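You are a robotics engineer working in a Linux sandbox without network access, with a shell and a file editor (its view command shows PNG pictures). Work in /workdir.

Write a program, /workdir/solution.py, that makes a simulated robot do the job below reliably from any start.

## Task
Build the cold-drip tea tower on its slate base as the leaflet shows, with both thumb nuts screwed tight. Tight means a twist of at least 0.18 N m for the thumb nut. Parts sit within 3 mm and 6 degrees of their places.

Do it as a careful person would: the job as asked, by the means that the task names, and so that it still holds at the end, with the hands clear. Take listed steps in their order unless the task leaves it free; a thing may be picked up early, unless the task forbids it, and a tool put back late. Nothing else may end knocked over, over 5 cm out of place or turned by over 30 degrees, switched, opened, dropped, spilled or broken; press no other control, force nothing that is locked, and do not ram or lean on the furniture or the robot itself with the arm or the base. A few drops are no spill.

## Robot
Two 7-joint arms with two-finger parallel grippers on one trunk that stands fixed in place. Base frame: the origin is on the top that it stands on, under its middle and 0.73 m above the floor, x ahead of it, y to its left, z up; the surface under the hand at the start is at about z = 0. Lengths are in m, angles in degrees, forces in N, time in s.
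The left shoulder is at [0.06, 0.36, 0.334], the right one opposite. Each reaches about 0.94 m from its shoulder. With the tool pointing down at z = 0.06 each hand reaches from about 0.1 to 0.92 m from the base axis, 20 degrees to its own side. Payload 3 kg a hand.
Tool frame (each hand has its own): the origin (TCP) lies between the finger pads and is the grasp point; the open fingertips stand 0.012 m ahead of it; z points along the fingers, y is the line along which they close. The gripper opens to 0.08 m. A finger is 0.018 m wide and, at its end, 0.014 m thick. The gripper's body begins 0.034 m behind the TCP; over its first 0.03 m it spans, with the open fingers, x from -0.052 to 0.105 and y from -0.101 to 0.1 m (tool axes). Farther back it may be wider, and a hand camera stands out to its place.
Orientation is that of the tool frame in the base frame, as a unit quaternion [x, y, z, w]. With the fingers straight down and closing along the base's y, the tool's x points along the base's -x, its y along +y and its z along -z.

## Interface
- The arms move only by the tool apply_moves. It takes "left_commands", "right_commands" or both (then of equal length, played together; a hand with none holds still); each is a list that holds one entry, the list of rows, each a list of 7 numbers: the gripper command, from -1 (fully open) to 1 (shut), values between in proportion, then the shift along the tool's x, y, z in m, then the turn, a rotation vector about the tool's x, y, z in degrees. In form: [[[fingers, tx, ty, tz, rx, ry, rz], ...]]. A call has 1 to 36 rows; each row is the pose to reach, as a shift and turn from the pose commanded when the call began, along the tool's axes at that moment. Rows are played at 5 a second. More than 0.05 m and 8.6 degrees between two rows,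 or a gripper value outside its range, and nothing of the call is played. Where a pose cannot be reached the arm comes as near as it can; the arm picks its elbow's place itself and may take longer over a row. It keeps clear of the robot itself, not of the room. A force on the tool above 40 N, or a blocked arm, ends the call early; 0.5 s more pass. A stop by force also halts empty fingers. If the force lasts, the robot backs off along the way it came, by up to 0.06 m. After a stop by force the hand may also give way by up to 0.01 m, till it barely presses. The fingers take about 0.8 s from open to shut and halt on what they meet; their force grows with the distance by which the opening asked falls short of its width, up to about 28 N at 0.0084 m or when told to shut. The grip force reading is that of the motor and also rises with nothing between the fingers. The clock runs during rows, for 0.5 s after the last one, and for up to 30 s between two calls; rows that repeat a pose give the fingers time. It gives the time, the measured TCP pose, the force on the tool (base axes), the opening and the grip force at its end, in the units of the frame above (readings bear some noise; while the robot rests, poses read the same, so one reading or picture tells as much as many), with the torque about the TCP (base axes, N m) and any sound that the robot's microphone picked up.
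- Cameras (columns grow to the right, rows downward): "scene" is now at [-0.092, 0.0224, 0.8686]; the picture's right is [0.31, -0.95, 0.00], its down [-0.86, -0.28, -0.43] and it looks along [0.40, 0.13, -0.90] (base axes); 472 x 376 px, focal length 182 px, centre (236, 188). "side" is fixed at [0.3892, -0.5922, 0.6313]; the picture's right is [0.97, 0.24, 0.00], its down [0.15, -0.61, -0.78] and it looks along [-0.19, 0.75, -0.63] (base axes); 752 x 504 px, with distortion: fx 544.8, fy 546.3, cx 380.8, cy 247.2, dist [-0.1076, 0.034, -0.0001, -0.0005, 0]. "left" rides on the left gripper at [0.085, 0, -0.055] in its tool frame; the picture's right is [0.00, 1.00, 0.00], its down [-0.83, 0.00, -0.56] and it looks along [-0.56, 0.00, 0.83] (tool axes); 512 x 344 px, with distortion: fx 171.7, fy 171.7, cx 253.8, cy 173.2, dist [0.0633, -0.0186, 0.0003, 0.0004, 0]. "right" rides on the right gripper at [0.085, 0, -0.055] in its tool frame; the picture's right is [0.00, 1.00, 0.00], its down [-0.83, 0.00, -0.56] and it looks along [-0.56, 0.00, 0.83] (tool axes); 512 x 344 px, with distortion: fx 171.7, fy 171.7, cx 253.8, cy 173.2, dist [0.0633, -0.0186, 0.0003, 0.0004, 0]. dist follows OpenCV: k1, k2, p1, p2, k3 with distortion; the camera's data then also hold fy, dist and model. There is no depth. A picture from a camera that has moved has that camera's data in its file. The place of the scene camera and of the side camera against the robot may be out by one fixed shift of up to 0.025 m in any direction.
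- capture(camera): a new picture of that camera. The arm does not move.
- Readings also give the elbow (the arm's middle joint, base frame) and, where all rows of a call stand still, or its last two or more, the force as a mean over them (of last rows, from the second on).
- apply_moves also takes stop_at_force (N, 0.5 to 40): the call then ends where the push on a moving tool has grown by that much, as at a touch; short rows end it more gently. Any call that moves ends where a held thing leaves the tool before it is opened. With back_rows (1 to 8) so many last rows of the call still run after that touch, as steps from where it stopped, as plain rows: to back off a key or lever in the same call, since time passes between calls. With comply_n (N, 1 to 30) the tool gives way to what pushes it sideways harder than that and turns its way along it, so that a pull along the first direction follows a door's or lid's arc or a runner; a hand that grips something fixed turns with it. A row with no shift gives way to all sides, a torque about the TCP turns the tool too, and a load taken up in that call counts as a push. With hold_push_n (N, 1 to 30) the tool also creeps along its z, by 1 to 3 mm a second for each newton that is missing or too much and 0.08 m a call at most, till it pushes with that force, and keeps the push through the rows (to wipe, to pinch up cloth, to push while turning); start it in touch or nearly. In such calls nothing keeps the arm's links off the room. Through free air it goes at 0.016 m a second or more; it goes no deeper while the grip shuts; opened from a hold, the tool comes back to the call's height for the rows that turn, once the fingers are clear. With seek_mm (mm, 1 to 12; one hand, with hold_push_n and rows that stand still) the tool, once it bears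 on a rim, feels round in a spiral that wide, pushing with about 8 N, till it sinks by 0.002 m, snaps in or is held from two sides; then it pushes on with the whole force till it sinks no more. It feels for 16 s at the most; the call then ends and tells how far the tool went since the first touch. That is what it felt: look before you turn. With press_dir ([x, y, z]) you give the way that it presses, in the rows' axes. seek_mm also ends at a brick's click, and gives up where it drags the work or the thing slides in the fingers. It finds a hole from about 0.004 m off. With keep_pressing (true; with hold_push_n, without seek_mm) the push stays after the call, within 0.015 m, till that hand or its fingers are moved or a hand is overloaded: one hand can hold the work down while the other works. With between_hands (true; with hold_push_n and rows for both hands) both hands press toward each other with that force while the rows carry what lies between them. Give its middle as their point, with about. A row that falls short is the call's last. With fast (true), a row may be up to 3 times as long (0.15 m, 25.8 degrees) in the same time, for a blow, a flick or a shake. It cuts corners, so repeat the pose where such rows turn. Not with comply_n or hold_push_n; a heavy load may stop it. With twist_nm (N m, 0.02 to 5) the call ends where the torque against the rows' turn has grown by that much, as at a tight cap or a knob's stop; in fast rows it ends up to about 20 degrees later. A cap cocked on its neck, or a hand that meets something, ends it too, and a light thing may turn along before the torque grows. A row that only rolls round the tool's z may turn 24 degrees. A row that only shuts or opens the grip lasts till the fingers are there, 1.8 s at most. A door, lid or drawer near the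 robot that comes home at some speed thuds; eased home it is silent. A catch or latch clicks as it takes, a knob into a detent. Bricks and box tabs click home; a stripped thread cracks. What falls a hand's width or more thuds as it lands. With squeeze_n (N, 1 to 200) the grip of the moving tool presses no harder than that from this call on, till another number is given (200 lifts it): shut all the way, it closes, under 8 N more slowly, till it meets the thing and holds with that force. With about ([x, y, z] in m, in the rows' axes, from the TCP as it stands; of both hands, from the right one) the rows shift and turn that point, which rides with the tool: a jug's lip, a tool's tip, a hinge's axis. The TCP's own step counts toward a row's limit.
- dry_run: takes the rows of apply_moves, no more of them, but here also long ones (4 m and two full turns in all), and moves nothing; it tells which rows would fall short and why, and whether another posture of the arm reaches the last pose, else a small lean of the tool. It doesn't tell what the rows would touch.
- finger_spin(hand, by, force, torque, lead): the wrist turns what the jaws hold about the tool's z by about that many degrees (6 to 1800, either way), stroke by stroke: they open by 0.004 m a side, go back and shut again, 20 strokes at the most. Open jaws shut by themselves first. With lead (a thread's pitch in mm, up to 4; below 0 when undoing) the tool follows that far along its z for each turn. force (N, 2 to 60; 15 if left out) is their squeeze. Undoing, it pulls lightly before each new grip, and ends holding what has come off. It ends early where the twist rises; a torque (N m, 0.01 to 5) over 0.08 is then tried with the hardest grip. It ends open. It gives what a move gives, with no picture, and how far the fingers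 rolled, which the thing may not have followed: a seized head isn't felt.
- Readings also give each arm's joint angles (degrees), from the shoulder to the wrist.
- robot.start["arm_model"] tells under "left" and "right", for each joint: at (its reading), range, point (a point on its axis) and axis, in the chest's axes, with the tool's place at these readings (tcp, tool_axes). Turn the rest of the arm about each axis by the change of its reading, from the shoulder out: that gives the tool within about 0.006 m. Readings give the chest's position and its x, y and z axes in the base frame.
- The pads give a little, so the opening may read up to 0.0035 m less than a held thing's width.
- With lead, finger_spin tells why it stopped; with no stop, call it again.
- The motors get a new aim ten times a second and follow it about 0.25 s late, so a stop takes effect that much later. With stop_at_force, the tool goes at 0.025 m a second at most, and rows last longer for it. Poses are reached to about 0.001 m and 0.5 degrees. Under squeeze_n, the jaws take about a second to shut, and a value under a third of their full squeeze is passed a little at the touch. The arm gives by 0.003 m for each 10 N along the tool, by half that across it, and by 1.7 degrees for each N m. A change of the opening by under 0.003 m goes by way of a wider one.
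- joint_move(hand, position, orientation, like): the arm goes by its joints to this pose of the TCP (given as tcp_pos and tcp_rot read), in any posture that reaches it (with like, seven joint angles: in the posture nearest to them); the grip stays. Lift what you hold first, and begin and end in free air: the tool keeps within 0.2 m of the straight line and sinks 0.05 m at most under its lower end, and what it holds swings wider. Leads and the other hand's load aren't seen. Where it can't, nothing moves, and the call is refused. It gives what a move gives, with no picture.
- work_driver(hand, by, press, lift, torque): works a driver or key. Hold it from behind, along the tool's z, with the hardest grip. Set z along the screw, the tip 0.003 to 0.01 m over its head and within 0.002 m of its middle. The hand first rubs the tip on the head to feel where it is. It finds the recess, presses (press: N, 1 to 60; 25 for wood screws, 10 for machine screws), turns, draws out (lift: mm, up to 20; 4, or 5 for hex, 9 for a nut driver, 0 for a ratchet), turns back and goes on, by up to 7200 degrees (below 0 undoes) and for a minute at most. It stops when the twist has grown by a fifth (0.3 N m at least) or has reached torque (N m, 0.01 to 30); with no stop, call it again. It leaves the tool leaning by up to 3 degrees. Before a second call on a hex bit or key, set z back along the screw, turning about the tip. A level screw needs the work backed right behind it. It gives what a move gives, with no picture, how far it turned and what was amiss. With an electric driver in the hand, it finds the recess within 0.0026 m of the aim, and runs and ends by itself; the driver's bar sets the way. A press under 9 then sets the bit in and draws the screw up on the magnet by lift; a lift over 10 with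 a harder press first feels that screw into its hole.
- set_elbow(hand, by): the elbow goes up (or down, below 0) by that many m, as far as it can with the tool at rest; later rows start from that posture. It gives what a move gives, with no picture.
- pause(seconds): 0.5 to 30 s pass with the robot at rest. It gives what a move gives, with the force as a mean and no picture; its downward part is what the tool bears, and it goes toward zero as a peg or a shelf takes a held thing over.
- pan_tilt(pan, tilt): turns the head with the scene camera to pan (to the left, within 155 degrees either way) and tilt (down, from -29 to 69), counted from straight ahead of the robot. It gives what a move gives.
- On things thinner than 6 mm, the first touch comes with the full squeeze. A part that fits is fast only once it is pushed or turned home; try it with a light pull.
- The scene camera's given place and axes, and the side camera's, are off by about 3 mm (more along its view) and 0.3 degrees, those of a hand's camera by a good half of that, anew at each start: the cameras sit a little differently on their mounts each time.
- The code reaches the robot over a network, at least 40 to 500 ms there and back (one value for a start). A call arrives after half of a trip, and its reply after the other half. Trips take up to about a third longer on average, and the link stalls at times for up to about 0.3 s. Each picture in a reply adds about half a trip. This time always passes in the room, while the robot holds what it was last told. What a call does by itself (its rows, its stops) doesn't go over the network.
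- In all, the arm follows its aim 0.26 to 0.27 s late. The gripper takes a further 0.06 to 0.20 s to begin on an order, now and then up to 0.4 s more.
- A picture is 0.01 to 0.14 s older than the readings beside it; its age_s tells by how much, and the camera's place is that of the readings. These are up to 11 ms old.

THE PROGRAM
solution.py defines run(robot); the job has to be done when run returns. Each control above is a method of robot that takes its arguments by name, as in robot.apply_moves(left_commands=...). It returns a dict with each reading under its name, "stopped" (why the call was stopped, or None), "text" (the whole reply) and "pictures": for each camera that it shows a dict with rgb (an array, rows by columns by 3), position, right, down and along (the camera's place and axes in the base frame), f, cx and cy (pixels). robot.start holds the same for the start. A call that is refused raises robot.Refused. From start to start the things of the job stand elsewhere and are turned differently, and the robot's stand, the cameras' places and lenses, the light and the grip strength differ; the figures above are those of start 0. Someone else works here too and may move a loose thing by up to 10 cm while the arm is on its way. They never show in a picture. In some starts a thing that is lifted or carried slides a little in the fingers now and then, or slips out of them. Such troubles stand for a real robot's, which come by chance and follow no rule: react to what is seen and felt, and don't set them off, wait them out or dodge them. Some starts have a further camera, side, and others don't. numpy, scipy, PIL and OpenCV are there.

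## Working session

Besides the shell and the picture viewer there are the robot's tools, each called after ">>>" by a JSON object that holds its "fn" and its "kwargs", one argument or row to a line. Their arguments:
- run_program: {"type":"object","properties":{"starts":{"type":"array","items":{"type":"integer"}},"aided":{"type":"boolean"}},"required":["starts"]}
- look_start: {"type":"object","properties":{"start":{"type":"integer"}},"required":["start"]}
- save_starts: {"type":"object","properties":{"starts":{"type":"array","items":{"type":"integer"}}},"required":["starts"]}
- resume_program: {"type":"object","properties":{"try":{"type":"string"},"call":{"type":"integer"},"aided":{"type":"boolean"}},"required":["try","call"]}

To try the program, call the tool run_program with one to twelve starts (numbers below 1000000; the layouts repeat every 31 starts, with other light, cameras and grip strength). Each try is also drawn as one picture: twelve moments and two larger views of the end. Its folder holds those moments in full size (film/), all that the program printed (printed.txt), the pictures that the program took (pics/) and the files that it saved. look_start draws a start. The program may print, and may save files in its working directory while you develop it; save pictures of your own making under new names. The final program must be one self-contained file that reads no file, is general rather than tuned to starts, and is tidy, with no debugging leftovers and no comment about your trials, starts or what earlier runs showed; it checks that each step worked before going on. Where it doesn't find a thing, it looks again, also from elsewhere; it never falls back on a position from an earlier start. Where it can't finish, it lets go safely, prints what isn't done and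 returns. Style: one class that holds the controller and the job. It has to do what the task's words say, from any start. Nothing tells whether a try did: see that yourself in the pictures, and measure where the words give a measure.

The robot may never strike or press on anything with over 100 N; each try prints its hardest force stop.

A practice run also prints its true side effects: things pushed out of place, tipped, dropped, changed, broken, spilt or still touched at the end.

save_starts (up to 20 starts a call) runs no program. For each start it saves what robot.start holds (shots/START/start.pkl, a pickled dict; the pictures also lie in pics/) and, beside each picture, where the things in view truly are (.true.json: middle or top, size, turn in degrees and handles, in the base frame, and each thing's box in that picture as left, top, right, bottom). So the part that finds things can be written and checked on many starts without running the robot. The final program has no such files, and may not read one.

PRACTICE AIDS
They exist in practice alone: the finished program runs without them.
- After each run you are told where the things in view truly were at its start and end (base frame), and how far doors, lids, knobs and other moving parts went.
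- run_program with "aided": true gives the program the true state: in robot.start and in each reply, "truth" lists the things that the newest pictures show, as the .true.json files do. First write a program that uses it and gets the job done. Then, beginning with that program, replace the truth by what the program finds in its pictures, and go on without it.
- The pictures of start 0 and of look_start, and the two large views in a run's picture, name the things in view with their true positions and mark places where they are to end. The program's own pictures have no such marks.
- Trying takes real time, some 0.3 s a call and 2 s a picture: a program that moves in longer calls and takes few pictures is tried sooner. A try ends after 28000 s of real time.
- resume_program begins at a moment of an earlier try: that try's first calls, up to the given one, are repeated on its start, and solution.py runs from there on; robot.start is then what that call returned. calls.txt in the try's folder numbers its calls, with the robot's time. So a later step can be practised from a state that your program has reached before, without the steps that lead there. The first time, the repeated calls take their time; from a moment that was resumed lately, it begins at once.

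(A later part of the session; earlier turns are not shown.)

```bash
cd /workdir; cat src/e_vision.py
```

```text
    # ------------------------------------------------------------------ pictures

    def project(self, view, points, mount=None):
        """Pixels of points in the base frame, allowing for how the camera sits on its mount."""
        mount = self.mount[view["hand"]] if mount is None else mount
        axes = cv2.Rodrigues(mount[3:])[0] @ np.array([view["right"], view["down"], view["along"]])
        local = (points @ axes.T - (axes @ view["position"] + mount[:3])).astype(points.dtype)
        depth = np.maximum(local[..., 2], 1e-4)
        x, y = local[..., 0] / depth, local[..., 1] / depth
        k1, k2, p1, p2, _ = map(float, view["dist"])
        square = np.minimum(x * x + y * y, 4.4)
        scale = 1 + square * (k1 + k2 * square) + 2 * np.clip(p1 * y + p2 * x, -0.01, 0.01)
        return np.stack([(x * scale + p2 * square) * view["f"] + view["cx"] - 0.5,
                         (y * scale + p1 * square) * view["fy"] + view["cy"] - 0.5], -1)

    @staticmethod
    def sample(image, pixels):
        """The image's values at an (n, m, 2) array of pixels; zero outside it."""
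        return cv2.remap(image, np.clip(pixels, -9, 9999).astype(np.float32), None, cv2.INTER_LINEAR)

    def develop(self, hand, picture, tool, opening):
        """Adds to a picture what the hand leaves free of it and how well each pixel matches each colour."""
        view = dict(picture, hand=hand, tool=tool, rgb=picture["rgb"].astype(np.float32))
        free = np.ones(view["rgb"].shape[:2], np.float32)
        for corners in HAND_HULLS:
            for side in (-1, 1):
                local = np.array([(x * half, side * (y + opening / 2), z) for half, y, z in corners for x in (-1, 1)])
                pixels = self.project(view, tool[0] + local @ tool[1].T)
                cv2.fillConvexPoly(free, cv2.convexHull(np.round(pixels).astype(np.int32)), 0)
        free[int(self.project(view, tool[0] + tool[1] @ PALM_EDGE)[1]):] = 0
        view["free"] = cv2.erode(free, np.ones((3, 3)), borderValue=0)

        logs = np.log(cv2.GaussianBlur(view["rgb"], (0, 0), 0.6) + 6)
        tints = np.dstack([logs[..., 0] - logs[..., 1], logs[..., 2] - logs[..., 1], logs.mean(2)])
        spots = self.project(view, np.stack(np.meshgrid(np.arange(0, .56, .005), np.arange(-.42, .62, .005), 0.0), -1)[:, :, 0])
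        ground = self.sample(tints, spots)[self.sample(view["free"], spots) > 0.9]
        greenish = ground[(ground[:, 0] < -0.03) & (ground[:, 1] < -0.06)]
        tints -= np.median(greenish if len(greenish) > 50 else ground, axis=0)
        groove = cv2.morphologyEx(tints[..., 2], cv2.MORPH_BLACKHAT, np.ones((23, 23)))
        bare = (np.abs(tints[..., 0] - 0.01) < 0.06) & (np.abs(tints[..., 1] + 0.06) < 0.12) & (groove < 0.2) & (free > 0)
        bare = cv2.erode(bare.astype(np.float32), np.ones((3, 3)))[..., None]
        table = cv2.stackBlur(bare * tints, (61, 61)) / (cv2.stackBlur(bare, (61, 61))[..., None] + 0.01)
        red, blue, light = np.moveaxis(tints - table, 2, 0)

        def above(values, low, high):
            return np.clip((values - low) / (high - low), 0, 1)

        neutral = above(blue + 0.5 * red, 0.07, 0.15) * above(red, -0.03, 0.03) * above(red, 0.27, 0.2)
        colours = {
            "wood": above(red, 0.15, 0.3) * above(red + 0.5 * blue, 0.04, 0.14),
            "brass": above(blue, -0.12, -0.3) * above(red, 0.06, 0.14) * above(red + 0.5 * blue, 0.22, 0.12),
            "cork": above(red, 0.07, 0.15) * above(blue, 0.06, 0) * above(blue, -0.45, -0.3) * above(red, 0.42, 0.32),
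            "green": above(red, -0.06, -0.2) * above(blue, 0.04, -0.02),
            "blue": above(blue - red, 0.12, 0.3) * above(red, 0.03, -0.03) * above(blue, 0.02, 0.1),
            "grey": neutral * above(light, 0.1, -0.1),
            "white": neutral * above(light, 0, 0.2),
            "paper": above(red, 0.04, 0.09) * above(red, 0.3, 0.22) * above(blue, -0.06, 0),
            "dark": above(groove, 0.1, 0.6),
            "table": above(np.abs(red), 0.11, 0.06) * above(blue, 0.1, 0.05) * above(blue, -0.3, -0.2),
        }
        colours["solid"] = np.maximum(colours["grey"], np.maximum(colours["brass"], above(light, -0.7, -1.1)))
        view["colours"] = {name: (image * view["free"]).astype(np.float32) for name, image in colours.items()}
        return view

    def likeness(self, kind, views, spots, foot=0.0):
        """How much the pictures look like the thing at each of the spots (x, y, yaw), and how many of them show it."""
        cos, sin = (f(np.radians(spots[:, 2:])).astype(np.float32) for f in (np.cos, np.sin))
        product, shown = np.ones((len(views), len(spots))), np.ones((len(views), len(spots)))
        for colour, share, *sizes in SIGNS[kind][2]:
            x, half_x, half_y, radius, height = np.array(sizes) / 1000
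            loop = self.loop(x, half_x, half_y, radius, int(6 + 250 * (radius + half_x + half_y))).astype(np.float32)
            points = np.empty((len(spots), len(loop), 3), np.float32)
            points[..., 0] = spots[:, :1] + cos * loop[:, 0] - sin * loop[:, 1]
            points[..., 1] = spots[:, 1:2] + sin * loop[:, 0] + cos * loop[:, 1]
            points[..., 2] = foot + height
            for i, view in enumerate(views):
                pixels = self.project(view, points)
                free = self.sample(view["free"], pixels).sum(1)
                mean = self.sample(view["colours"][colour], pixels).sum(1) / (free + 1e-3)
                product[i] *= np.clip(mean / share + (share < 0), 0.04, 1)
                shown[i] = np.minimum(shown[i], (free / len(loop)) ** 2)
        count = shown.sum(0)
        return (np.sqrt(product) * shown).sum(0) / (count + 0.15), count

    def search(self, kind, views, window, avoid=(), count=1):
        """The likeliest spots for the thing in a window (left, right, low y, high y), as (likeness, spot)."""
        step, yaws, _ = SIGNS[kind]
        step /= 1000
        grid = np.stack(np.meshgrid(np.arange(window[0], window[1], step), np.arange(window[2], window[3], step), yaws), -1)
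        spots = grid.reshape(-1, 3)
        spots = spots[self.distance(spots * (1, 1, 0) + 0.005 * UP, avoid) > 0.008]
        scores = np.concatenate([self.likeness(kind, views, part)[0] for part in np.array_split(spots, len(spots) // 3000 + 1)])
        fine = np.linspace(-1, 1, 7)
        nudges = np.stack(np.meshgrid(fine * step, fine * step, fine * (yaws[1] - yaws[0]) if yaws[1:] else 0), -1).reshape(-1, 3)
        found = []
        for _ in range(count + 3):
            near = spots[np.argmax(scores)] + nudges
            values = self.likeness(kind, views, near)[0]
            spot = np.average(near, axis=0, weights=np.exp(60 * (values - values.max())))
            found.append((values.max(), spot))
            scores[np.linalg.norm(spots[:, :2] - spot[:2], axis=1) < 0.027] = 0
        return sorted(found, key=lambda item: -item[0])[:count]

    # ------------------------------------------------------------------ outlines

    @staticmethod
    def loop(x, half_x, half_y, radius, count):
        """Evenly spaced points round a rectangle with rounded corners, in the plane z = 0."""
        angle = np.linspace(0.001, 2 * np.pi + 0.001, 241)
        normal = np.column_stack([np.cos(angle), np.sin(angle), 0 * angle])
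        path = np.sign(normal) * (half_x, half_y, 0) + radius * normal + (x, 0, 0)
        length = np.r_[0, np.cumsum(np.linalg.norm(np.diff(path, axis=0), axis=1))]
        return np.column_stack([np.interp((np.arange(count) + 0.3) / count * length[-1], length, c) for c in path.T])

    @staticmethod
    def covered(drums, eye, points, before=False):
        """Whether the rays from the eye through the points meet the drums; with before, ahead of the points."""
        feet, tops = drums[:, 4], drums[:, 5]
        levels = np.concatenate([feet + 1e-6, tops - 1e-6, np.arange(feet.min() + 1e-4, tops.max(), 0.0025)])
        rays = points - eye
        spots = eye[:2] + rays[:, None, :2] * ((levels - eye[2]) / rays[:, 2:])[..., None]
        inside = np.zeros(spots.shape[:2], bool)
        for x, half_x, half_y, radius, foot, top in drums[np.argsort(drums[:, 3] < 0, kind="stable")]:
            span = (levels > foot) & (levels < top)
            gap = np.hypot(np.maximum(np.abs(spots[:, span, 0] - x) - half_x, 0), np.maximum(np.abs(spots[:, span, 1]) - half_y, 0))
            inside[:, span] = inside[:, span] | (gap <= radius) if radius >= 0 else inside[:, span] & (gap > -radius)
        return (inside & (levels > points[:, 2:] + 0.001) if before else inside).any(1)

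    def outline(self, drums, eye):
        """Points on the outline of the drums as seen from the eye, and their outward directions."""
        points, tangents = [], []
        for x, half_x, half_y, radius, foot, top in drums:
            radius = abs(radius)
            rim = self.loop(x, half_x, half_y, radius, int(30 + 1500 * radius + 1000 * (half_x + half_y)))
            along = np.roll(rim, 1, axis=0) - np.roll(rim, -1, axis=0)
            for z in (foot, top):
                points.append(rim + z * UP)
                tangents.append(along)
            away = np.hypot(eye[0] - x, eye[1])
            if away > radius and not half_x:
                heights = np.arange(foot + 0.002, top, 0.003)
                for angle in np.arctan2(eye[1], eye[0] - x) + np.arccos(radius / away) * np.array([-1, 1]):
                    points.append(np.outer(heights, UP) + (x + radius * np.cos(angle), radius * np.sin(angle), 0))
                    tangents.append(np.tile(UP, (len(heights), 1)))
        points = np.vstack(points)
        across = np.cross(np.vstack(tangents), points - eye)
        across /= np.linalg.norm(across, axis=1, keepdims=True)
        sign = self.covered(drums, eye, points - 3e-4 * across) * 1.0 - self.covered(drums, eye, points + 3e-4 * across)
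        return points[sign != 0], (across * sign[:, None])[sign != 0]

    def edges(self, shape, place, view, reach):
        """For the outline of a shape at a place: its points, the edge pixels found near them, normals and weights."""
        steps = np.arange(-reach - 3, reach + 3.1, 0.5)
        eye = place[1].T @ (view["position"] - place[0])
        found = [np.zeros((0, 8))]
        for colour, drums in shape.items():
            points, across = self.outline(np.array(drums) / 1000, eye)
            # The slate's lower edges are lost in its shadow.
            shown = (points[:, 2] > 0.019) | (colour != "grey")
            for other in shape:
                if other not in (colour, "dark"):
                    shown &= ~self.covered(np.array(shape[other]) / 1000, eye, points, before=True)
            if not shown.any():
                continue
            points, across = points[shown], across[shown]
            pixels = self.project(view, place[0] + points @ place[1].T)
            normals = self.project(view, place[0] + (points + 1e-4 * across) @ place[1].T) - pixels
            normals /= np.linalg.norm(normals, axis=1, keepdims=True) + 1e-9
            lines = pixels[:, None] + steps[:, None] * normals[:, None]
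            rgb, match, free = (self.sample(image, lines) for image in (view["rgb"], view["colours"][colour], view["free"]))
            slope = np.linalg.norm(rgb[:, 4:-2] - rgb[:, 2:-4], axis=2) / (rgb.mean((1, 2))[:, None] + 30)
            gate = np.clip(match[:, :-6] - match[:, 6:], 0, 1) * (np.minimum(free[:, :-6], free[:, 6:]) > 0.9)
            offsets = steps[3:-3]
            best = np.argmax(np.minimum(slope, 0.5) * gate * np.exp(-0.5 * (offsets / reach) ** 2), axis=1)
            offset = offsets[best]
            for _ in range(3):
                pull = slope ** 3 * np.exp(-0.5 * ((offsets - offset[:, None]) / 0.9) ** 2) + 1e-12
                offset = pull @ offsets / pull.sum(1)
            each = np.arange(len(best))
            weight = np.minimum(2 * gate[each, best], 1) * np.minimum(slope[each, best] / 0.15, 1)
            seen = free[:, len(steps) // 2] > 0.9
            found.append(np.column_stack([points, pixels + offset[:, None] * normals, normals, weight])[seen])
        return np.vstack(found)

    @staticmethod
    def shifted(place, change, pivot):
        """A place (origin, axes) after a shift and a turn about a pivot, all in its own frame."""
        turn = cv2.Rodrigues(change[3:6])[0]
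        return place[0] + place[1] @ (change[:3] + pivot - turn @ pivot), place[1] @ turn

    def fit(self, shape, place, views, slack, reaches=(5, 2.5, 2), pivot=np.zeros(3), calibrate=False):
        """Moves a shape, within the slack of each of its six freedoms, till its outline lies on the pictures' edges.

        Returns the place and the share of the outline that was met.  With calibrate, the cameras' mounts move too.
        """
        spread = np.concatenate([slack, [0.5, 0.5], np.tile(MOUNT_SLACK, 2) * calibrate])
        change = np.zeros(len(spread))

        def misses(change, edges):
            origin, axes = self.shifted(place, change, pivot)
            parts = []
            for view, edge in zip(views, edges):
                i = HANDS.index(view["hand"])
                pixels = self.project(view, origin + edge[:, :3] @ axes.T, self.mount[view["hand"]] + change[8 + 6 * i:14 + 6 * i])
                parts.append(((edge[:, 3:5] - pixels) * edge[:, 5:7]).sum(1) - change[6 + i])
            return np.concatenate(parts)

        loose = np.flatnonzero(spread)
        mounts = dict(self.mount)
        for reach in reaches:
            self.mount = {hand: mounts[hand] + change[8 + 6 * i:14 + 6 * i] for i, hand in enumerate(HANDS)}
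            edges = [self.edges(shape, self.shifted(place, change, pivot), view, reach) for view in views]
            self.mount = mounts
            weights = np.concatenate([edge[:, 7] for edge in edges])
            miss = misses(change, edges)
            slopes = np.column_stack([miss - misses(change + 0.01 * spread * (np.arange(len(spread)) == i), edges)
                                      for i in loose]) * 100
            step = np.zeros(len(loose))
            for width in np.geomspace(reach, 0.35 * reach, 5):
                trust = weights / (1 + ((miss - slopes @ step) / width) ** 2) ** 2
                step = np.linalg.solve((slopes.T * trust) @ slopes + np.eye(len(loose)),
                                       (slopes.T * trust) @ miss - change[loose] / spread[loose])
            change[loose] += step * spread[loose]
        self.mount = {hand: mounts[hand] + change[8 + 6 * i:14 + 6 * i] for i, hand in enumerate(HANDS)}
        met = weights * (np.abs(miss - slopes @ step) < 1)
        return self.shifted(place, change, pivot), met.sum() / max(len(met), 30)
```

```bash
cd /workdir; cat src/f_world.py
```

```text
    # ------------------------------------------------------------------ what stands where

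    def standing(self, spot, foot=0.0):
        """The place (origin, axes) of an upright thing at a spot (x, y, yaw)."""
        return np.array([spot[0], spot[1], foot]), self.turn("z", np.radians(spot[2]))

    @staticmethod
    def spot_of(place):
        return np.array([*place[0][:2], np.degrees(np.arctan2(place[1][1, 0], place[1][0, 0]))])

    def seat(self, along):
        """The spot that lies so far along the base from its middle."""
        return self.base + along * self.turn("z", np.radians(self.base[2]))[:, 0]

    @staticmethod
    def bulk(kind, spot, foot=0.0):
        radius, height = PARTS[kind][:2]
        return [(*spot, 0, 0, radius, foot, foot + height)] + [(*spot, .07, 0, .017, foot, foot + height)] * (kind == "yoke")

    def fixtures(self):
        """The wall, the next table, the leaflet as a stack of slabs, and the base with all that is on it."""
        solids = [(0.3, -1.1, 0, 0.6, 0.5, 0, 0, 0.2), (1.29 if self.leaflet is None else self.leaflet[0] + 0.62, 0, 0, 0.5, 2, 0, 0, 2)]
        if self.leaflet is None:
            return solids + [(.64 + .28 * z, .1, 0, .15 - .28 * z, .45, 0, 0, z + .0265) for z in np.arange(.1, .26, .0265)]
        x, y, yaw = self.leaflet
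        solids += [(x + .28 * z, y, yaw, .0965 - .28 * z, .22, 0, 0, z + .0265) for z in np.arange(0, .26, .0265)]
        if self.base is not None:
            solids += [(*self.base, .1, .06, 0, 0, .02)] + [(*self.seat(along), 0, 0, .004, 0, .139) for along in (-.07, .07)]
            for kind, along, _, foot in self.built:
                solids += self.bulk(kind, self.seat(along), foot)
        return solids

    def clutter(self, but=None):
        return [solid for part in self.loose if part is not but for solid in self.bulk(part["kind"], part["spot"])]

    def parking(self, hand):
        point = np.array([-0.05, 0.78 * SIDE[hand], 0.36])
        return point, self.bearing(hand, point)

    def surroundings(self, hand, but=None):
        """All that the hand could meet while the other one is parked."""
        other = HANDS[hand == "left"]
        point, yaw = self.parking(other)
        parked = self.posture(other, point[None], np.array([yaw]), np.zeros(1))[0]
        return self.robot_solids(hand, parked) + self.fixtures() + self.clutter(but)

    # ------------------------------------------------------------------ getting about

    def give_up(self, hand, point, rot, why):
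        """Keeps later plans away from a pose that the hand could not get to."""
        self.barred.append((hand, point, rot))
        raise RuntimeError(f"the {hand} hand did not get through: {why}")

    def straighten(self, hand):
        """Brings the elbow back upright in small steps, with the tool at rest."""
        point, rot = self.order[hand]
        yaw, lean = self.yaw_and_lean(rot)
        goal, room = self.posture(hand, point[None], np.array([yaw]), np.array([lean]))
        steps = max(int(np.abs(goal[0] - self.joints(hand)).max() / 0.7 + 0.5), 1) if room[0] > 0 else 0
        for like in np.degrees(np.linspace(self.joints(hand), goal[0], steps + 1)[1:]):
            try:
                self.call("joint_move", hand=hand, position=point.tolist(), like=like.tolist(),
                          orientation=Rotation.from_matrix(rot).as_quat().tolist())
            except self.robot.Refused:
                break
        if self.gap(self.pose(hand), self.order[hand]) > 0.0025:
            self.order[hand] = self.pose(hand)
        self.check_grip(hand)

    def travel(self, hand, point, yaw, lean=0.0):
        """Goes to the pose over the top of anything that may stand on the table."""
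        ceiling = 0.14 if self.base is None else 0.08
        solids = self.robot_solids(hand) + self.fixtures() + [(.3, .1, 0, .45, .6, 0, 0, ceiling)]
        for _ in range(2):
            way = self.route(hand, point, yaw, lean, solids)
            stopped = self.play(hand, way + way[-1:] * 2) if way else "no way"
            if stopped not in (None, "no way", "not there"):
                raise RuntimeError(f"the {hand} hand was held up: {stopped}")
            if not stopped:
                self.order[hand] = way[-1]
            self.straighten(hand)
            if not stopped:
                return
        self.give_up(hand, point, self.attitude(yaw, lean), stopped)

    def park(self, hand):
        point, yaw = self.parking(hand)
        if np.linalg.norm(self.pose(hand)[0] - point) > 0.03:
            self.travel(hand, point, yaw)

    def use(self, hand):
        self.park(HANDS[hand == "left"])

    def settle(self, hand, point, rot):
        """Goes straight to the pose."""
        for _ in range(2):
            stopped = self.slide(hand, point, rot, 0.015)
            if stopped not in (None, "not there"):
                raise RuntimeError(f"the {hand} hand was held up: {stopped}")
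            if self.gap(self.pose(hand), (point, rot)) < 0.0025:
                return
        self.give_up(hand, point, rot, "not there")

    def rise(self, hand, by):
        stopped = self.slide(hand, self.order[hand][0] + by * UP, step=0.015)
        if stopped not in (None, "not there"):
            raise RuntimeError(f"the {hand} hand could not rise: {stopped}")

    def grip(self, hand, opening, **options):
        self.opening[hand] = opening
        self.play(hand, [self.order[hand]], **options)

    # ------------------------------------------------------------------ looking

    def view(self, hand):
        picture = self.call("capture", camera=hand)["pictures"][hand]
        return self.develop(hand, picture, self.pose(hand), self.state[hand + "_grip_width"])

    def view_from(self, hand, eye, yaw, lean, target):
        """A list with a picture of the target, from as near to the asked place as the arm can go; empty if it can't."""
        out, swing, leans = (grid.ravel() for grid in np.meshgrid(np.arange(-.15, .16, .05), np.arange(-60, 61, 20),
                                                                  (0, 10, 22, 34, 46)))
        eyes = eye + np.outer(out, self.turn("z", np.radians(self.bearing(hand, eye)))[:, 0])
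        rots = self.attitude(yaw + swing, leans)
        points = eyes - rots @ CAMERA[0]
        rays = (target - eyes) / np.linalg.norm(target - eyes, axis=1, keepdims=True)
        aside = np.degrees(np.arccos(np.clip((rays * (rots @ CAMERA[1])).sum(1), -1, 1)))
        joints, room = self.posture(hand, points, yaw + swing, leans)
        gaps = self.clearance(hand, joints, self.surroundings(hand), 0.08)
        cost = 300 * np.abs(out) + 0.5 * np.abs(swing) + 0.3 * np.abs(leans - lean) + 2 * np.maximum(aside - 26, 0)
        cost[(room < 5) | (gaps < 0.03) | (aside > 40) | (points[:, 2] < 0.125)] = np.inf
        best = np.argmin(cost)
        if np.isinf(cost[best]):
            return []
        self.use(hand)
        self.opening[hand] = 0.08
        try:
            self.travel(hand, points[best], yaw + swing[best], leans[best])
        except RuntimeError:
            return []
        return [self.view(hand)]

    def overview(self, hand, shift=0.0):
        views = []
        for x, y, yaw in SURVEY[hand]:
            views += self.view_from(hand, np.array([x - shift, y + shift, 0.42]), yaw + 500 * shift, 34, np.array([x, y, 0]))
        return views

    def take_stock(self, views):
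        """Finds the leaflet, the base and all parts that are not yet built in; returns the kinds that are missing."""
        avoid = self.stand()
        if self.leaflet is None:
            score, spot = self.search("leaflet", views, (.45, .8, -.35, .55))[0]
            if score < 0.4:
                return ["leaflet"]
            self.leaflet = spot
        if self.base is None:
            score, spot = self.search("base", views, TABLE, avoid + self.fixtures())[0]
            if score < 0.5:
                return ["base"]
            self.base = self.spot_of(self.fit(SHAPES["base"], self.standing(spot), views, FLAT * 5)[0])
        avoid += self.fixtures() + [(*self.leaflet + (.15, 0, 0), .2, .21, 0, 0, .1)]
        self.loose, missing = [], []
        for kind in PARTS:
            count = sum(step[0] == kind for step in STEPS[len(self.built):])
            decoys = [(*spot, 0, 0, 0.01, 0, 0.01) for what, spot in self.decoys if what == kind]
            for score, spot in self.search(kind, views, TABLE, avoid + decoys + self.clutter(), count) if count else []:
                if score > 0.4:
                    self.loose.append({"kind": kind, "spot": spot})
                else:
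                    missing.append(kind)
        return missing

    def survey(self):
        """Looks over the table, and again from elsewhere while something is missing."""
        views = []
        for shift in (0, 0.06, -0.06):
            for hand in HANDS:
                views += self.overview(hand, shift)
            missing = self.take_stock(views)
            if not missing:
                return
        if self.base is None:
            raise RuntimeError(f"the {missing[0]} was not found")

    def calibrate(self, hand):
        """Learns how the hand's camera sits on its mount, from pictures of the base out of three directions."""
        views, middle = [], np.array([*self.base[:2], 0.02])
        for swing, height, lean in ((-90, 0.28, 10), (0, 0.22, 0), (90, 0.28, 10)):
            yaw = self.bearing(hand, middle) + swing
            views += self.view_from(hand, middle + self.turn("z", np.radians(yaw)) @ (-0.04, 0, height), yaw, lean, middle)
        if views:
            self.find_base(views)
            place, _ = self.fit(SHAPES["base"], self.standing(self.base), views, FLAT + STEADY, calibrate=True)
            self.base = self.spot_of(place)

    def tower(self):
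        """The shape of the base with all that is on it."""
        shape = {colour: list(drums) for colour, drums in SHAPES["base"].items()}
        for kind, along, _, level in self.built:
            for colour, drums in SHAPES[kind].items():
                shape.setdefault(colour, []).extend(np.add(drums, 1000 * np.array([along, 0, 0, 0, level, level])))
        return shape

    def past_load(self, view):
        """The view without what the held part hides."""
        if not self.held:
            return view
        origin, axes = self.joined(view["tool"], self.held["place"])
        free = view["free"].copy()
        for *_, half_x, half_y, radius, foot, top in self.bulk(self.held["part"]["kind"], np.zeros(3)):
            corners = np.vstack([self.loop(0, half_x, half_y, radius + 0.001, 40) + z * UP for z in (foot, top)])
            cv2.fillConvexPoly(free, cv2.convexHull(np.round(self.project(view, origin + corners @ axes.T)).astype(np.int32)), 0)
        return dict(view, free=free)

    def find_base(self, views):
        """Brings the base's spot up to date, also if it has been moved."""
        shape, views = self.tower(), [self.past_load(view) for view in views]
        place, met = self.fit(shape, self.standing(self.base), views, FLAT)
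        if met < 0.3:
            x, y, yaw = self.base
            spot = self.search("base", views, (x - .13, x + .13, y - .13, y + .13))[0][1]
            spot[2] = yaw + (spot[2] - yaw + 90) % 180 - 90
            other, better = self.fit(shape, self.standing(spot), views, FLAT * 5, (9, 5, 2.5, 2))
            if better > met + 0.1:
                place, met = other, better
        self.note("basemet", met)
        if met < 0.15:
            raise RuntimeError("the base is not where it was")
        self.base = self.spot_of(place)

    def find(self, part, views):
        """Brings a loose part's spot up to date; returns whether the pictures show it."""
        kind, (x, y, yaw) = part["kind"], part["spot"]
        avoid = self.stand() + self.fixtures() + self.clutter(part)
        for reach in (0.012, 0.13):
            found = self.search(kind, views, (x - reach, x + reach, y - reach, y + reach), avoid)
            fits = []
            for score, spot in found + [(0, part["spot"].copy())]:
                spot[2] = yaw + (spot[2] - yaw + 90) % 180 - 90
                fits.append((*self.fit(SHAPES[kind], self.standing(spot), views, FLAT * 2), score))
            place, met, score = max(fits, key=lambda item: item[1] + 0.1 * item[2])
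            self.note("seen", kind, reach, met, score)
            if met > (0.25 if score > 0.35 else 0.5):
                part["spot"] = self.spot_of(place)
                return True
        return False
```

```bash
cd /workdir; cat src/g_job.py
```

```text
    # ------------------------------------------------------------------ planning

    @staticmethod
    def holds(kind, lean):
        """The ways to hold a part: where the grip is on it (in the axes of the tool's yaw), and the yaws against it."""
        angle = np.radians(abs(lean))
        height = PARTS[kind][2] + 0.012 * np.cos(angle) + 0.009 * np.sin(angle)
        if kind != "yoke":
            return [(np.array([0, 0, height]), np.arange(0.0, 360, 10))]
        return [(np.array([0, aside, height]), np.array([skew, skew + 180.0]))
                for skew in (0, 20, -20, 40, -40) for aside in (-0.0325, 0.0325)]

    def merits(self, hand, kind, offset, yaws, lean, spot, feet, solids):
        """For each yaw, how well the hand can hold the part at a spot over a span of heights; below 0 if it can't."""
        grips = np.array([*spot[:2], 0]) + self.turn("z", np.radians(yaws)) @ offset
        points = np.vstack([grips + foot * UP for foot in np.linspace(*feet, 4)])
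        joints, room = self.posture(hand, points, np.tile(yaws, 4), np.full(len(points), float(lean)))
        gap = self.clearance(hand, joints, solids, self.gape(kind)).reshape(4, -1).min(0)
        room = room.reshape(4, -1).min(0)
        comfort = np.minimum(gap, 0.04) + 0.0005 * np.minimum(room, 25) - 2e-5 * np.abs(self.twist(hand, grips, yaws))
        return np.minimum(np.minimum(gap / 0.015, (room - 2) / 8), 1 + comfort)

    def stance(self, hand, kind, hold, lean, spot, feet, solids):
        merits = self.merits(hand, kind, hold[0], spot[2] + hold[1], lean, spot, feet, solids)
        return merits.max(), hold[1][np.argmax(merits)]

    @staticmethod
    def gape(kind):
        return min(PARTS[kind][3] + 0.02, 0.08)

    def around_seat(self, hand, part, step):
        """The surroundings of a step's seat, without what is stacked under it."""
        seat = self.seat(step[1])[:2]
        return [solid for solid in self.surroundings(hand, part)
                if self.distance(np.array([*seat, solid[7]]), [solid]) > 0.04 * (solid[7] < step[3] + 0.001)]

    def approach(self, step):
        """The height of a part's foot from which it comes straight down onto its seat."""
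        return max(step[2], 0.145) + 0.02

    def plan(self, part, step):
        """Chooses hand and hold, and whether the part goes to its seat or first to a handier spot on the table."""
        kind, seat, feet = part["kind"], self.seat(step[1]), (step[3], self.approach(step))
        options, upright = [], {hand: -9 for hand in HANDS}
        for lean in LEANS:
            for hand in HANDS:
                here, there = self.surroundings(hand, part), self.around_seat(hand, part, step)
                for rank, hold in enumerate(self.holds(kind, lean)):
                    pick, pick_yaw = self.stance(hand, kind, hold, lean, part["spot"], (0, LIFT), here)
                    put, put_yaw = self.stance(hand, kind, hold, lean, seat, feet, there) if pick > 0 or not lean else (-9, 0)
                    if not lean:
                        upright[hand] = max(upright[hand], put)
                    elif abs(lean) > (25 if kind == "thumb nut" else 35):
                        put = -9
                    option = dict(hand=hand, lean=lean, hold=hold, pick_yaw=pick_yaw, put_yaw=put_yaw, relay=None)
                    options.append((pick, put, 0.006 * abs(lean) + 0.02 * (rank // 2), option))
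            merit, option = max(((min(pick, put) + 0.1 * (pick + put) - cost, option) for pick, put, cost, option in options),
                                key=lambda item: item[0])
            if merit > 0.95:
                return option
        placer = max(HANDS, key=upright.get)
        for pick, _, cost, other in sorted(options, key=lambda item: item[2] - item[0])[:4]:
            if pick > 0.15 and 1.2 * min(pick, upright[placer]) - cost - 0.35 > merit:
                relay = self.relay_spot(part, other, placer)
                if relay:
                    return dict(other, relay=relay[0], put_yaw=relay[1])
        if merit < 0.1:
            raise RuntimeError(f"the {kind} is out of reach")
        return option

    def relay_spot(self, part, plan, placer):
        """A free spot on the table, and a yaw, at which the planned hold can set the part down for the placer."""
        kind, hand = part["kind"], plan["hand"]
        spots = np.stack(np.meshgrid(np.arange(.12, .6, .02), np.arange(-.3, .52, .02), 0.0), -1).reshape(-1, 3)
        space = self.distance(spots + 0.01 * UP, self.surroundings(hand, part)) - (0.087 if kind == "yoke" else PARTS[kind][0])
        reach = np.linalg.norm(spots[:, :2] - SHOULDER[placer][:2], axis=1)
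        scores = np.minimum(space, 0.08) - np.maximum(np.abs(reach - 0.53) - 0.15, 0)
        scores -= 0.03 * np.linalg.norm(spots[:, :2] - part["spot"][:2], axis=1) + (space < 0.015)
        best = (0.15, None)
        for _ in range(16):
            spot = spots[np.argmax(scores)]
            scores[np.linalg.norm(spots - spot, axis=1) < 0.05] = -9
            for yaw in (0, 45, 90, 135) if kind == "yoke" else (0,):
                spot = np.array([*spot[:2], yaw])
                put, put_yaw = self.stance(hand, kind, plan["hold"], plan["lean"], spot, (0, LIFT), self.surroundings(hand, part))
                pick = max(self.stance(placer, kind, hold, 0, spot, (0, LIFT), self.surroundings(placer, part))[0]
                           for hold in self.holds(kind, 0)[:2])
                if min(put, pick) > best[0]:
                    best = (min(put, pick), (spot, put_yaw))
            if best[0] > 1 or scores.max() < -0.5:
                break
        return best[1]

    def tool_at(self, plan, spot, yaw, foot):
        """The tool's pose when the planned hold has the part at a spot."""
        yaw = spot[2] + yaw
        point = np.array([*spot[:2], foot]) + self.turn("z", np.radians(yaw)) @ plan["hold"][0]
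        return point, self.attitude(yaw, plan["lean"])

    def go_over(self, plan, spot, yaw, foot):
        self.travel(plan["hand"], self.tool_at(plan, spot, yaw, foot)[0], spot[2] + yaw, plan["lean"])

    # ------------------------------------------------------------------ picking up

    def pick(self, part, plan):
        """Takes the part and lifts it; returns False if it has been moved and needs a new plan."""
        kind, hand, yaw = part["kind"], plan["hand"], plan["pick_yaw"]
        planned = part["spot"].copy()
        self.use(hand)
        self.opening[hand] = self.gape(kind)
        self.go_over(plan, planned, yaw, LIFT)
        for foot in (0.03, None):
            if not self.find(part, [self.view(hand)]):
                self.decoys.append((kind, part["spot"]))
                raise RuntimeError(f"the {kind} is not where it was")
            if np.linalg.norm((part["spot"] - planned) * (1, 1, 0.0015)) > 0.01:
                self.rise(hand, LIFT - 0.03 if foot is None else 0)
                return False
            self.settle(hand, *self.tool_at(plan, part["spot"], yaw, 0.03))
        point, rot = self.tool_at(plan, part["spot"], yaw, 0)
        if self.sink(hand, point[2], 0.003):
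            raise RuntimeError(f"the fingers met something beside the {kind}")
        self.settle(hand, point, rot)
        self.grip(hand, 0, squeeze_n=200)
        if abs(self.state[hand + "_grip_width"] - PARTS[kind][3]) > 0.004:
            raise RuntimeError(f"the fingers did not close on the {kind}")
        self.note_hold(hand, part, plan)
        self.rise(hand, LIFT)
        return True

    def note_hold(self, hand, part, plan):
        """Notes where the part is between the fingers while it still stands on the table."""
        kind, view = part["kind"], self.view(hand)
        point, rot = view["tool"]
        spot = part["spot"].copy()
        if kind != "yoke":
            spot[:2] -= rot[:2, 1] * ((spot[:2] - point[:2]) @ rot[:2, 1])
            spot[2] = self.yaw_and_lean(rot)[0]
        place = self.standing(spot)
        seen, met = self.fit(SHAPES[kind], place, [view], FLAT if kind == "yoke" else FLAT * (1, 0.25, 0, 0, 0, 0))
        if met > 0.4:
            place = seen if kind == "yoke" else self.joined(place, (self.within(place, seen)[0] * (0.5, 1, 0), np.eye(3)))
        self.held = dict(hand=hand, part=part, plan=plan, place=self.within(view["tool"], place))
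        self.held["seen"], self.held["met"] = self.in_fingers(view, self.held["place"])
        radius, height = PARTS[kind][:2]
        if kind == "yoke":
            balls = [((x, 0, 0.007), 0.017) for x in (-.07, -.04, .04, .07)] + [((0, y, 0.007), 0.017) for y in (-.022, .022)]
        else:
            balls = [((x * radius, y * radius, z), 0.3 * radius) for z in np.linspace(0.3 * radius, height - 0.3 * radius, 3)
                     for x, y in ((.7, 0), (-.7, 0), (0, .7), (0, -.7))]
        origin, axes = self.held["place"]
        self.load[hand] = [(*(origin + axes @ centre), size) for centre, size in balls]

    @staticmethod
    def within(frame, place):
        """A place as seen from a frame."""
        return frame[1].T @ (place[0] - frame[0]), frame[1].T @ place[1]

    @staticmethod
    def joined(frame, place):
        """A place given in a frame, as seen from outside."""
        return frame[0] + frame[1] @ place[0], frame[1] @ place[1]

    def in_fingers(self, view, place):
        """The held part's place in the tool's frame, as the picture shows it, and the share of its outline that is met."""
        kind = self.held["part"]["kind"]
        slack = np.array([.002, .0003, .002, .003, .03, 0]) + (kind == "yoke") * np.array([0, .001, 0, .03, 0, .05])
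        place, met = self.fit(SHAPES[kind], self.joined(view["tool"], place), [view], slack,
                              pivot=-place[1].T @ place[0])
        return self.within(view["tool"], place), met

    # ------------------------------------------------------------------ putting down

    def sink(self, hand, height, step, force=3):
        """Goes straight down to a height; returns whether it touched something on the way."""
        return self.slide(hand, [*self.order[hand][0][:2], height], step=step, stop_at_force=force) not in (None, "not there")

    def lower(self, hand, foot, step=0.002, force=3):
        """Lowers the held part till its foot is at a height; returns whether it touched something on the way."""
        return self.sink(hand, self.pose(hand)[0][2] + foot - self.foot(hand), step, force)

    def push_home(self, hand, entry, home):
        """Lowers the held part as long as it keeps going; returns the height at which its foot came to rest."""
        if entry - home > 0.015:
            if self.lower(hand, entry - 0.008, force=2) and self.foot(hand) < entry + 0.002:
                return self.foot(hand)
            self.lower(hand, home + 0.006, 0.004, force=10)
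        last = np.inf
        while self.lower(hand, home - 0.006, force=4):
            foot = self.foot(hand)
            if foot < home + 0.0015 or foot > last - 0.0007:
                return foot
            last = foot
        raise RuntimeError("the part met nothing at its seat")

    def carry(self, hand, spot, foot):
        """Brings the held part's foot right over a spot, with the part upright."""
        self.settle(hand, *self.aim(hand, spot, foot))

    def release(self, hand):
        self.load[hand] = self.held = None
        self.grip(hand, min(self.state[hand + "_grip_width"] + 0.014, 0.08))

    def aim(self, hand, spot, foot):
        """The tool's pose, at about its present yaw, that has the held part upright at a spot."""
        origin, axes = self.held["place"]
        yaw = self.spot_of((origin, self.order[hand][1] @ axes))[2]
        if self.held["part"]["kind"] == "yoke":
            yaw += (spot[2] - yaw + 90) % 180 - 90
        rot = self.turn("z", np.radians(yaw)) @ axes.T
        return np.array([*spot[:2], foot]) - rot @ origin, rot

    def foot(self, hand):
        return self.joined(self.pose(hand), self.held["place"])[0][2]

    def check_hold(self, view):
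        """Follows the part if it has slid or tilted in the fingers."""
        held, kind = self.held, self.held["part"]["kind"]
        before = held["seen"]
        fits = [(*self.in_fingers(view, (before[0] + slid * UP, before[1])), slid) for slid in (0, 0.004, 0.008)]
        seen, met, _ = max(fits, key=lambda fit: fit[1] - 8 * fit[2])
        self.note("hold", met, self.within(before, seen))
        if met < 0.7 * held["met"]:
            return
        if kind not in ("pillar", "yoke"):
            # Their pictures tell nothing sure along the line of sight, so only a slide along the fingers is taken.
            middle = np.mean([drum[4:] for drums in SHAPES[kind].values() for drum in drums]) / 1000
            old, new = (origin + middle * axes[:, 2] - CAMERA[0] for origin, axes in (before, seen))
            slid = new[2] * old[0] / new[0] - old[2]
            seen = before[0] + slid * (slid > 0.002) * UP, before[1]
            self.note("slid", slid)
        held.update(seen=seen, place=self.joined(held["place"], self.within(before, seen)))

    def set_down(self, plan):
        hand, part, spot = plan["hand"], self.held["part"], plan["relay"]
        self.go_over(plan, spot, plan["put_yaw"], LIFT)
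        self.check_hold(self.view(hand))
        self.carry(hand, spot, LIFT)
        if not self.lower(hand, 0.012, 0.005):
            self.lower(hand, -0.005)
        if self.foot(hand) > 0.006:
            raise RuntimeError(f"the {part['kind']} met something on its way down")
        self.release(hand)
        part["spot"] = spot
        self.rise(hand, LIFT)

    def insert(self, plan, step):
        """Lines the held part up with its seat and lowers it home, feeling round for the way in if need be."""
        kind, along, entry, rest = step
        hand = plan["hand"]
        self.go_over(plan, self.seat(along), plan["put_yaw"], self.approach(step))
        self.line_up(hand, along, self.approach(step))
        centre, deepest, tries = np.zeros(3), entry - 0.003, 0
        while tries < len(NUDGES):
            self.carry(hand, self.seat(along) + centre, entry + 0.008)
            nudge = centre + self.turn("z", np.radians(self.seat(along)[2] + plan["put_yaw"])) @ NUDGES[tries]
            self.line_up(hand, along, entry + 0.007, nudge)
            foot = self.push_home(hand, entry, rest)
            self.note("lowered", foot - rest, nudge * (1000, 1000, 1))
            if foot < rest + 0.0025:
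                return
            tries += 1
            if foot < deepest:
                # It went in part of the way, so the seat lies where the part now is.
                self.check_hold(self.view(hand))
                origin, axes = self.joined(self.pose(hand), self.held["place"])
                centre = np.array([*(origin + axes[:, 2] * (entry - foot) / 2 - self.seat(along))[:2], nudge[2]])
                deepest, tries = foot - 0.006, int(kind != "pillar")
            self.rise(hand, entry + 0.008 - self.foot(hand))
            if abs(self.yaw_and_lean(self.order[hand][1])[1] - plan["lean"]) > 10:
                break
        raise RuntimeError(f"the {kind} did not go in")

    def line_up(self, hand, along, foot, nudge=0):
        """Looks at the base and the held part, and brings the part over its seat."""
        view = self.view(hand)
        self.find_base([view])
        self.check_hold(view)
        self.carry(hand, self.seat(along) + nudge, foot)

    def note(self, *what):
        pass
```

```bash
cd /workdir; cat src/h_main.py; cat dev/harness.py; cat dev/build.sh dev/res.sh dev/lg.sh dev/ed.py
```

```text
    # ------------------------------------------------------------------ the nuts

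    def stroke(self, hand, step):
        """The yaw from which the hand can turn furthest clockwise on a nut, and how far."""
        seat = self.seat(step[1])
        yaws = self.bearing(hand, seat) - 45 * SIDE[hand] + np.arange(130, -131, -10)
        good = self.merits(hand, step[0], np.zeros(3), yaws, 0, seat, (NUT_GRIP, 0.2), self.around_seat(hand, None, step)) > 0.9
        bounds = np.flatnonzero(np.diff(np.r_[0, good, 0])).reshape(-1, 2)
        first, end = bounds[np.argmax(np.diff(bounds))] if len(bounds) else (0, 1)
        return yaws[first], min(yaws[first] - yaws[end - 1], 170)

    def roll(self, hand, angle, pace, goal=None, **options):
        """Turns the tool clockwise about its own axis, or back; returns why it was stopped, or None."""
        point, rot = self.order[hand]
        shift = 0 if goal is None else goal - point
        shares = np.linspace(0, 1, int(abs(angle) / pace) + 2)[1:]
        return self.play(hand, [(point + t * shift, rot @ self.turn("z", np.radians(t * angle))) for t in shares], **options)

    def wind_back(self, hand, point, yaw):
        """Rolls the open fingers back round the nut for the next stroke."""
        self.opening[hand] = 0.04
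        self.roll(hand, -((yaw - self.yaw_and_lean(self.order[hand][1])[0] + 60) % 360 - 60), 22, point)

    def tighten(self, hand, point, yaw):
        """Twists the nut with the hardest grip; returns whether the wrist felt it resist well over what is asked."""
        for twist in (0.36, 0.27):
            self.wind_back(hand, point, yaw)
            self.grip(hand, 0, squeeze_n=200)
            if abs(self.state[hand + "_grip_width"] - PARTS["thumb nut"][3]) > 0.004:
                raise RuntimeError("the fingers did not close on the thumb nut")
            stopped = self.roll(hand, 40, 2, twist_nm=twist)
            self.grip(hand, 0.04)
            self.note("tighten", twist, stopped)
            if stopped and "torque grew" in stopped:
                return True
        return False

    def screw(self, step, last):
        """Runs a nut that sits on its rod down stroke by stroke, and tightens it."""
        strokes = {hand: self.stroke(hand, step) for hand in HANDS}
        hand = max(HANDS, key=lambda hand: strokes[hand][1] + 60 * (hand == last))
        yaw, span = strokes[hand]
        if span < 30:
            raise RuntimeError("there is no room to turn the thumb nut")
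        self.use(hand)
        self.opening[hand] = 0.046
        self.travel(hand, np.array([*self.seat(step[1])[:2], 0.19]), yaw)
        self.find_base([self.view(hand)])
        self.settle(hand, np.array([*self.seat(step[1])[:2], 0.17]), self.attitude(yaw))
        if self.sink(hand, NUT_GRIP, 0.003):
            raise RuntimeError("the fingers met something beside the thumb nut")
        point, turned = np.array([*self.seat(step[1])[:2], NUT_GRIP]), 0
        while turned < 4000:
            reply = self.call("finger_spin", hand=hand, by=float(span), lead=LEAD, force=10, torque=0.25)
            turned += reply.get("fingers rolled", 0)
            self.order[hand] = self.pose(hand)
            if "nothing" in str(reply["stopped"]):
                raise RuntimeError("the fingers lost the thumb nut")
            # The fingers swing round the nut's axis, so it lies about halfway between the ends of a stroke.
            point[:2] = (point[:2] + self.pose(hand)[0][:2]) / 2
            if (reply["stopped"] or turned > 2400) and self.tighten(hand, point, yaw):
                self.built[-1] = (*step[:3], NUT_TIGHT)
                self.note("turned", turned)
                self.rise(hand, 0.06)
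                self.note("placed", self.view(hand))
                return
            turned += 30 * bool(reply["stopped"])
            self.wind_back(hand, point, yaw)
        raise RuntimeError("the thumb nut did not get tight")

    # ------------------------------------------------------------------ the job

    def add(self, step):
        """Takes a part to its seat, or to a handier spot on the table; returns the hand that did it."""
        kind = step[0]
        parts = [part for part in self.loose if part["kind"] == kind]
        if not parts:
            raise RuntimeError(f"the {kind} was not found")
        part = min(parts, key=lambda part: np.linalg.norm(part["spot"][:2] - self.seat(step[1])[:2]))
        plan = self.plan(part, step)
        hand = plan["hand"]
        self.note("plan", step, part, plan)
        if not self.pick(part, plan):
            return hand
        if plan["relay"] is not None:
            self.set_down(plan)
            return hand
        self.insert(plan, step)
        self.release(hand)
        self.loose = [other for other in self.loose if other is not part]
        self.built.append(step)
        self.rise(hand, max(0.06, 0.17 - self.pose(hand)[0][2]))
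        self.note("placed", self.view(hand))
        return hand

    def loose_nut(self):
        return bool(self.built) and self.built[-1][0] == "thumb nut" and self.built[-1][3] > NUT_TIGHT

    def recover(self):
        """Puts back what is held, takes the hands up and looks over the table anew."""
        if self.held:
            plan = self.held["plan"]
            self.rise(plan["hand"], max(0.16 - self.foot(plan["hand"]), 0))
            self.set_down(dict(plan, relay=self.held["part"]["spot"], put_yaw=plan["pick_yaw"]))
        for hand in HANDS:
            if self.state[hand + "_gripper_force"] > 3 and self.state[hand + "_grip_width"] > 0.003:
                self.release(hand)
            self.rise(hand, max(0.22 - self.pose(hand)[0][2], 0))
        self.survey()

    def build(self):
        hand, setbacks, shaken = None, 0, False
        for hand in HANDS:
            self.rise(hand, max(0.36 - self.pose(hand)[0][2], 0))
        self.survey()
        for hand in reversed(HANDS):
            self.calibrate(hand)
        for _ in range(60):
            try:
                if shaken:
                    self.recover()
                    shaken = False
                if self.loose_nut():
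                    self.screw(self.built[-1], hand)
                elif len(self.built) < len(STEPS):
                    hand = self.add(STEPS[len(self.built)])
                else:
                    break
            except RuntimeError as trouble:
                print("setback:", trouble)
                self.note("setback", trouble)
                setbacks, shaken = setbacks + 1, True
                if setbacks > 5:
                    break
        for hand in HANDS:
            self.park(hand)

import pickle, time, contextlib, traceback, base64
NAME = {'slate base': 'base', 'globe lid': 'lid'}
def mm(v): return np.round(np.array(v, float) * 1000, 1).tolist()
class Dev(TeaTower):
    KEEP = ('opening', 'load', 'mount', 'leaflet', 'base', 'loose', 'built', 'held', 'barred', 'decoys')
    def __init__(s, robot):
        super().__init__(robot); s.shots = []; s.n = 0; s.marks = {}; s.tag = ''; s.seen = {}; s.f = open('log.txt', 'w', buffering=1)
    def say(s, *a): print(f"{s.n:4d} {s.state['t']:6.1f}", *a, file=s.f)
    def call(s, control, **a):
        r = super().call(control, **a); s.n += 1
        if control in ('capture',): return r
        h = a.get('hand') or ('left' if 'left_commands' in a else 'right' if 'right_commands' in a else None)
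        if h is None: s.say(control, a, r.get('left_mean force'), r.get('right_mean force')); return r
        st = s.state; p, R = s.pose(h); rows = a.get(h + '_commands', [[]])[0]
        opts = {k: v for k, v in a.items() if 'commands' not in k and k not in ('hand', 'position', 'orientation', 'like')}
        extra = {k: v for k, v in r.items() if k not in s.robot.start and 'joints allow' not in k and 'mean force' not in k and not k.startswith('stopped')}
        s.say('   ', h[0], control if not rows else f'{len(rows)}r', opts or '', 'p', mm(p), np.round(s.yaw_and_lean(R), 1).tolist(), 'F', st[h + '_force'], 'T', st[h + '_ft_torque'],
              'w', st[h + '_grip_width'], st[h + '_gripper_force'], 'q', np.round(st[h + '_joint angles']).astype(int).tolist(), (r['stopped'] or '')[:95], extra or '')
        return r
    def play(s, hand, poses, **o):
        r = super().play(hand, poses, **o)
        if not r: s.say('MISS', len(poses), mm(s.pose(hand)[0] - poses[-1][0]), np.round(Rotation.from_matrix(s.pose(hand)[1] @ poses[-1][1].T).as_rotvec(degrees=True), 2).tolist())
        return r
    def view(s, hand):
        v = super().view(hand); d = dict(s.state['pictures'][hand])
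        who = [f.name for f in traceback.extract_stack()[-5:-1]]
        d.update(cam=hand, tag=who[-1], who=who, truth=s.state.get('truth'), n=s.n, t=s.state['t'], step=len(s.built), rgb=cv2.imencode('.png', d['rgb'])[1],
                 belief=pickle.loads(pickle.dumps({k: getattr(s, k) for k in s.KEEP})))
        for t in d['truth'] or []: s.seen[t['name'], t['tilt'] > 3] = t
        for h in HANDS: d[h + '_pose'] = s.pose(h); d[h + '_w'] = s.state[h + '_grip_width']
        s.say('PIC', len(s.shots), hand, d['tag']); s.shots.append(d); return v
    def true(s, kind, near):
        ts = [t for t in s.state.get('truth') or [] if NAME.get(t['name'], t['name']) == kind]
        return min(ts, key=lambda t: np.linalg.norm(np.array(t['centre'][:2]) - near[:2])) if ts else None
    def err(s, kind, spot):
        t = s.true(kind, spot)
        if t is None: return ''
        return f"err {mm(spot[:2] - t['centre'][:2])}" + (f" {(spot[2] - t['yaw'] + 90) % 180 - 90:.1f}" if kind in ('base', 'yoke') else '') + f" z {t['foot_top_z']} tilt {t['tilt']}"
    def find_base(s, views):
        super().find_base(views); s.say('BASE', np.round(s.base, 4).tolist(), s.err('base', s.base))
    def find(s, part, views):
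        old = part['spot'].copy(); r = super().find(part, views); s.say('FIND', part['kind'], r, 'moved', mm(part['spot'][:2] - old[:2]), s.err(part['kind'], part['spot'])); return r
    def take_stock(s, views):
        r = super().take_stock(views); s.say('STOCK missing', r, 'leaflet', s.leaflet, 'base', s.base, [(p['kind'], mm(p['spot'][:2])) for p in s.loose]); return r
    def calibrate(s, hand):
        super().calibrate(hand); s.say('CAL', hand, mm(s.mount[hand]), s.err('base', s.base))
    def mark(s, name):
        s.marks[s.n] = pickle.dumps({k: getattr(s, k) for k in s.KEEP}); s.say('MARK', name)
    def add(s, step):
        s.mark(f'===== {step}'); return super().add(step)
    def recover(s):
        s.mark('recover'); super().recover(); s.say('TRUTH', [(t['name'], t['centre'], t['tilt']) for t in s.seen.values() if t['tilt'] > 3])
    def screw(s, *a):
        s.mark('screw'); return super().screw(*a)
    def note(s, what, *a):
        if what == 'plan':
            p = a[2]; s.say('PLAN', p['hand'], 'lean', p['lean'], 'yaws', p['pick_yaw'], p['put_yaw'], 'relay', p['relay'], 'at', mm(a[1]['spot'][:2]))
        elif what == 'hold':
            k = s.held['part']['kind']; pl = s.joined(s.pose(s.held['hand']), s.held['place']); mid = pl[0] + pl[1][:, 2] * PARTS[k][1] / 2
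            t = s.true(k, mid)
            s.say('HOLD', k, 'met %.2f' % a[0], 'change', mm(a[1][0]), np.round(Rotation.from_matrix(a[1][1]).as_rotvec(degrees=True), 1).tolist(),
                  t and f"err {mm(mid - t['centre'])} tilt {t['tilt']}")
        elif what == 'placed':
            k, along, _, rest = s.built[-1]; t = s.true(k, s.seat(along)); b = s.true('base', s.base)
            if t and b:
                u = np.array([np.cos(np.radians(b['yaw'])), np.sin(np.radians(b['yaw']))]); u *= np.sign(u @ s.turn('z', np.radians(s.base[2]))[:2, 0])
                s.say('PLACED', k, mm(np.array(t['centre'][:2]) - b['centre'][:2] - along * u), t['foot_top_z'], 'tilt', t['tilt'], 'yaw', t['yaw'], b['yaw'])
        else: s.say(what.upper(), *[np.round(x, 4) if isinstance(x, (float, np.ndarray)) else x for x in a])
    def main(s): s.build()
def run(robot):
    np.set_printoptions(suppress=True, linewidth=200, precision=4)
    s = Main(robot); t0 = time.process_time()
    if STATE: s.__dict__.update(pickle.loads(base64.b64decode(STATE)))
    try: s.main()
    except Exception as e: s.say('EXC', traceback.format_exc()); print('EXC', repr(e))
    print('built', len(s.built), 'cpu', round(time.process_time() - t0))
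    pickle.dump(s.shots, open('shots.pkl', 'wb')); pickle.dump(s.marks, open('marks.pkl', 'wb'))
STATE = None
Main = Dev
#!/bin/bash
cd /workdir; cat src/[a-z]_*.py "$@" > solution.py
#!/bin/bash
# res.sh run mark main.py : build with the state of that mark
cd /workdir; python3 - "$@" <<'P'
import sys,pickle,base64
m=pickle.load(open(f'/workdir/runs/{sys.argv[1]}/marks.pkl','rb')); print(sorted(m))
open('/workdir/tmp/state.py','w').write(f"STATE = {base64.b64encode(m[int(sys.argv[2])])!r}\n")
P
shift 2; dev/build.sh dev/harness.py "$@" tmp/state.py
#!/bin/bash
# lg.sh run from to : compact log
sed -E "s/ T \[[^]]*\]//; s/'stop_at_force'/saf/; s/, the force on the tool changed.*/ TOUCH/; s/\{'(left|right) hand out of reach, approached as far as the arm can'/{OOR/; s/, /,/g" /workdir/runs/$1/log.txt | awk -v a=${2:-0} -v b=${3:-99999} '($1+0>=a && $1+0<=b && $1 ~ /^[0-9]+$/) || ($1 !~ /^[0-9]+$/ && b==99999)' | grep -v -E " PIC | MISS " | cut -c1-${W:-190}
def sub(p,a,b):
    p='/workdir/'+p; s=open(p).read(); assert s.count(a)==1,(p,a,s.count(a)); open(p,'w').write(s.replace(a,b))
def method(p,name,text):
    """replace the method of that name (with its decorator) by text"""
    import re
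    p='/workdir/'+p; s=open(p).read(); m=re.search(r'(    @staticmethod\n)?    def '+name+r'\(',s); assert m,name
    n=re.search(r'\n\n(?=    (def |@|# ---)|\n*def |\n*\Z)',s[m.end():]); e=m.end()+n.start() if n else len(s)-1
    t=text.strip('\n')
    open(p,'w').write(s[:m.start()]+t+s[e:] if t else s[:m.start()]+s[e+2:])
```

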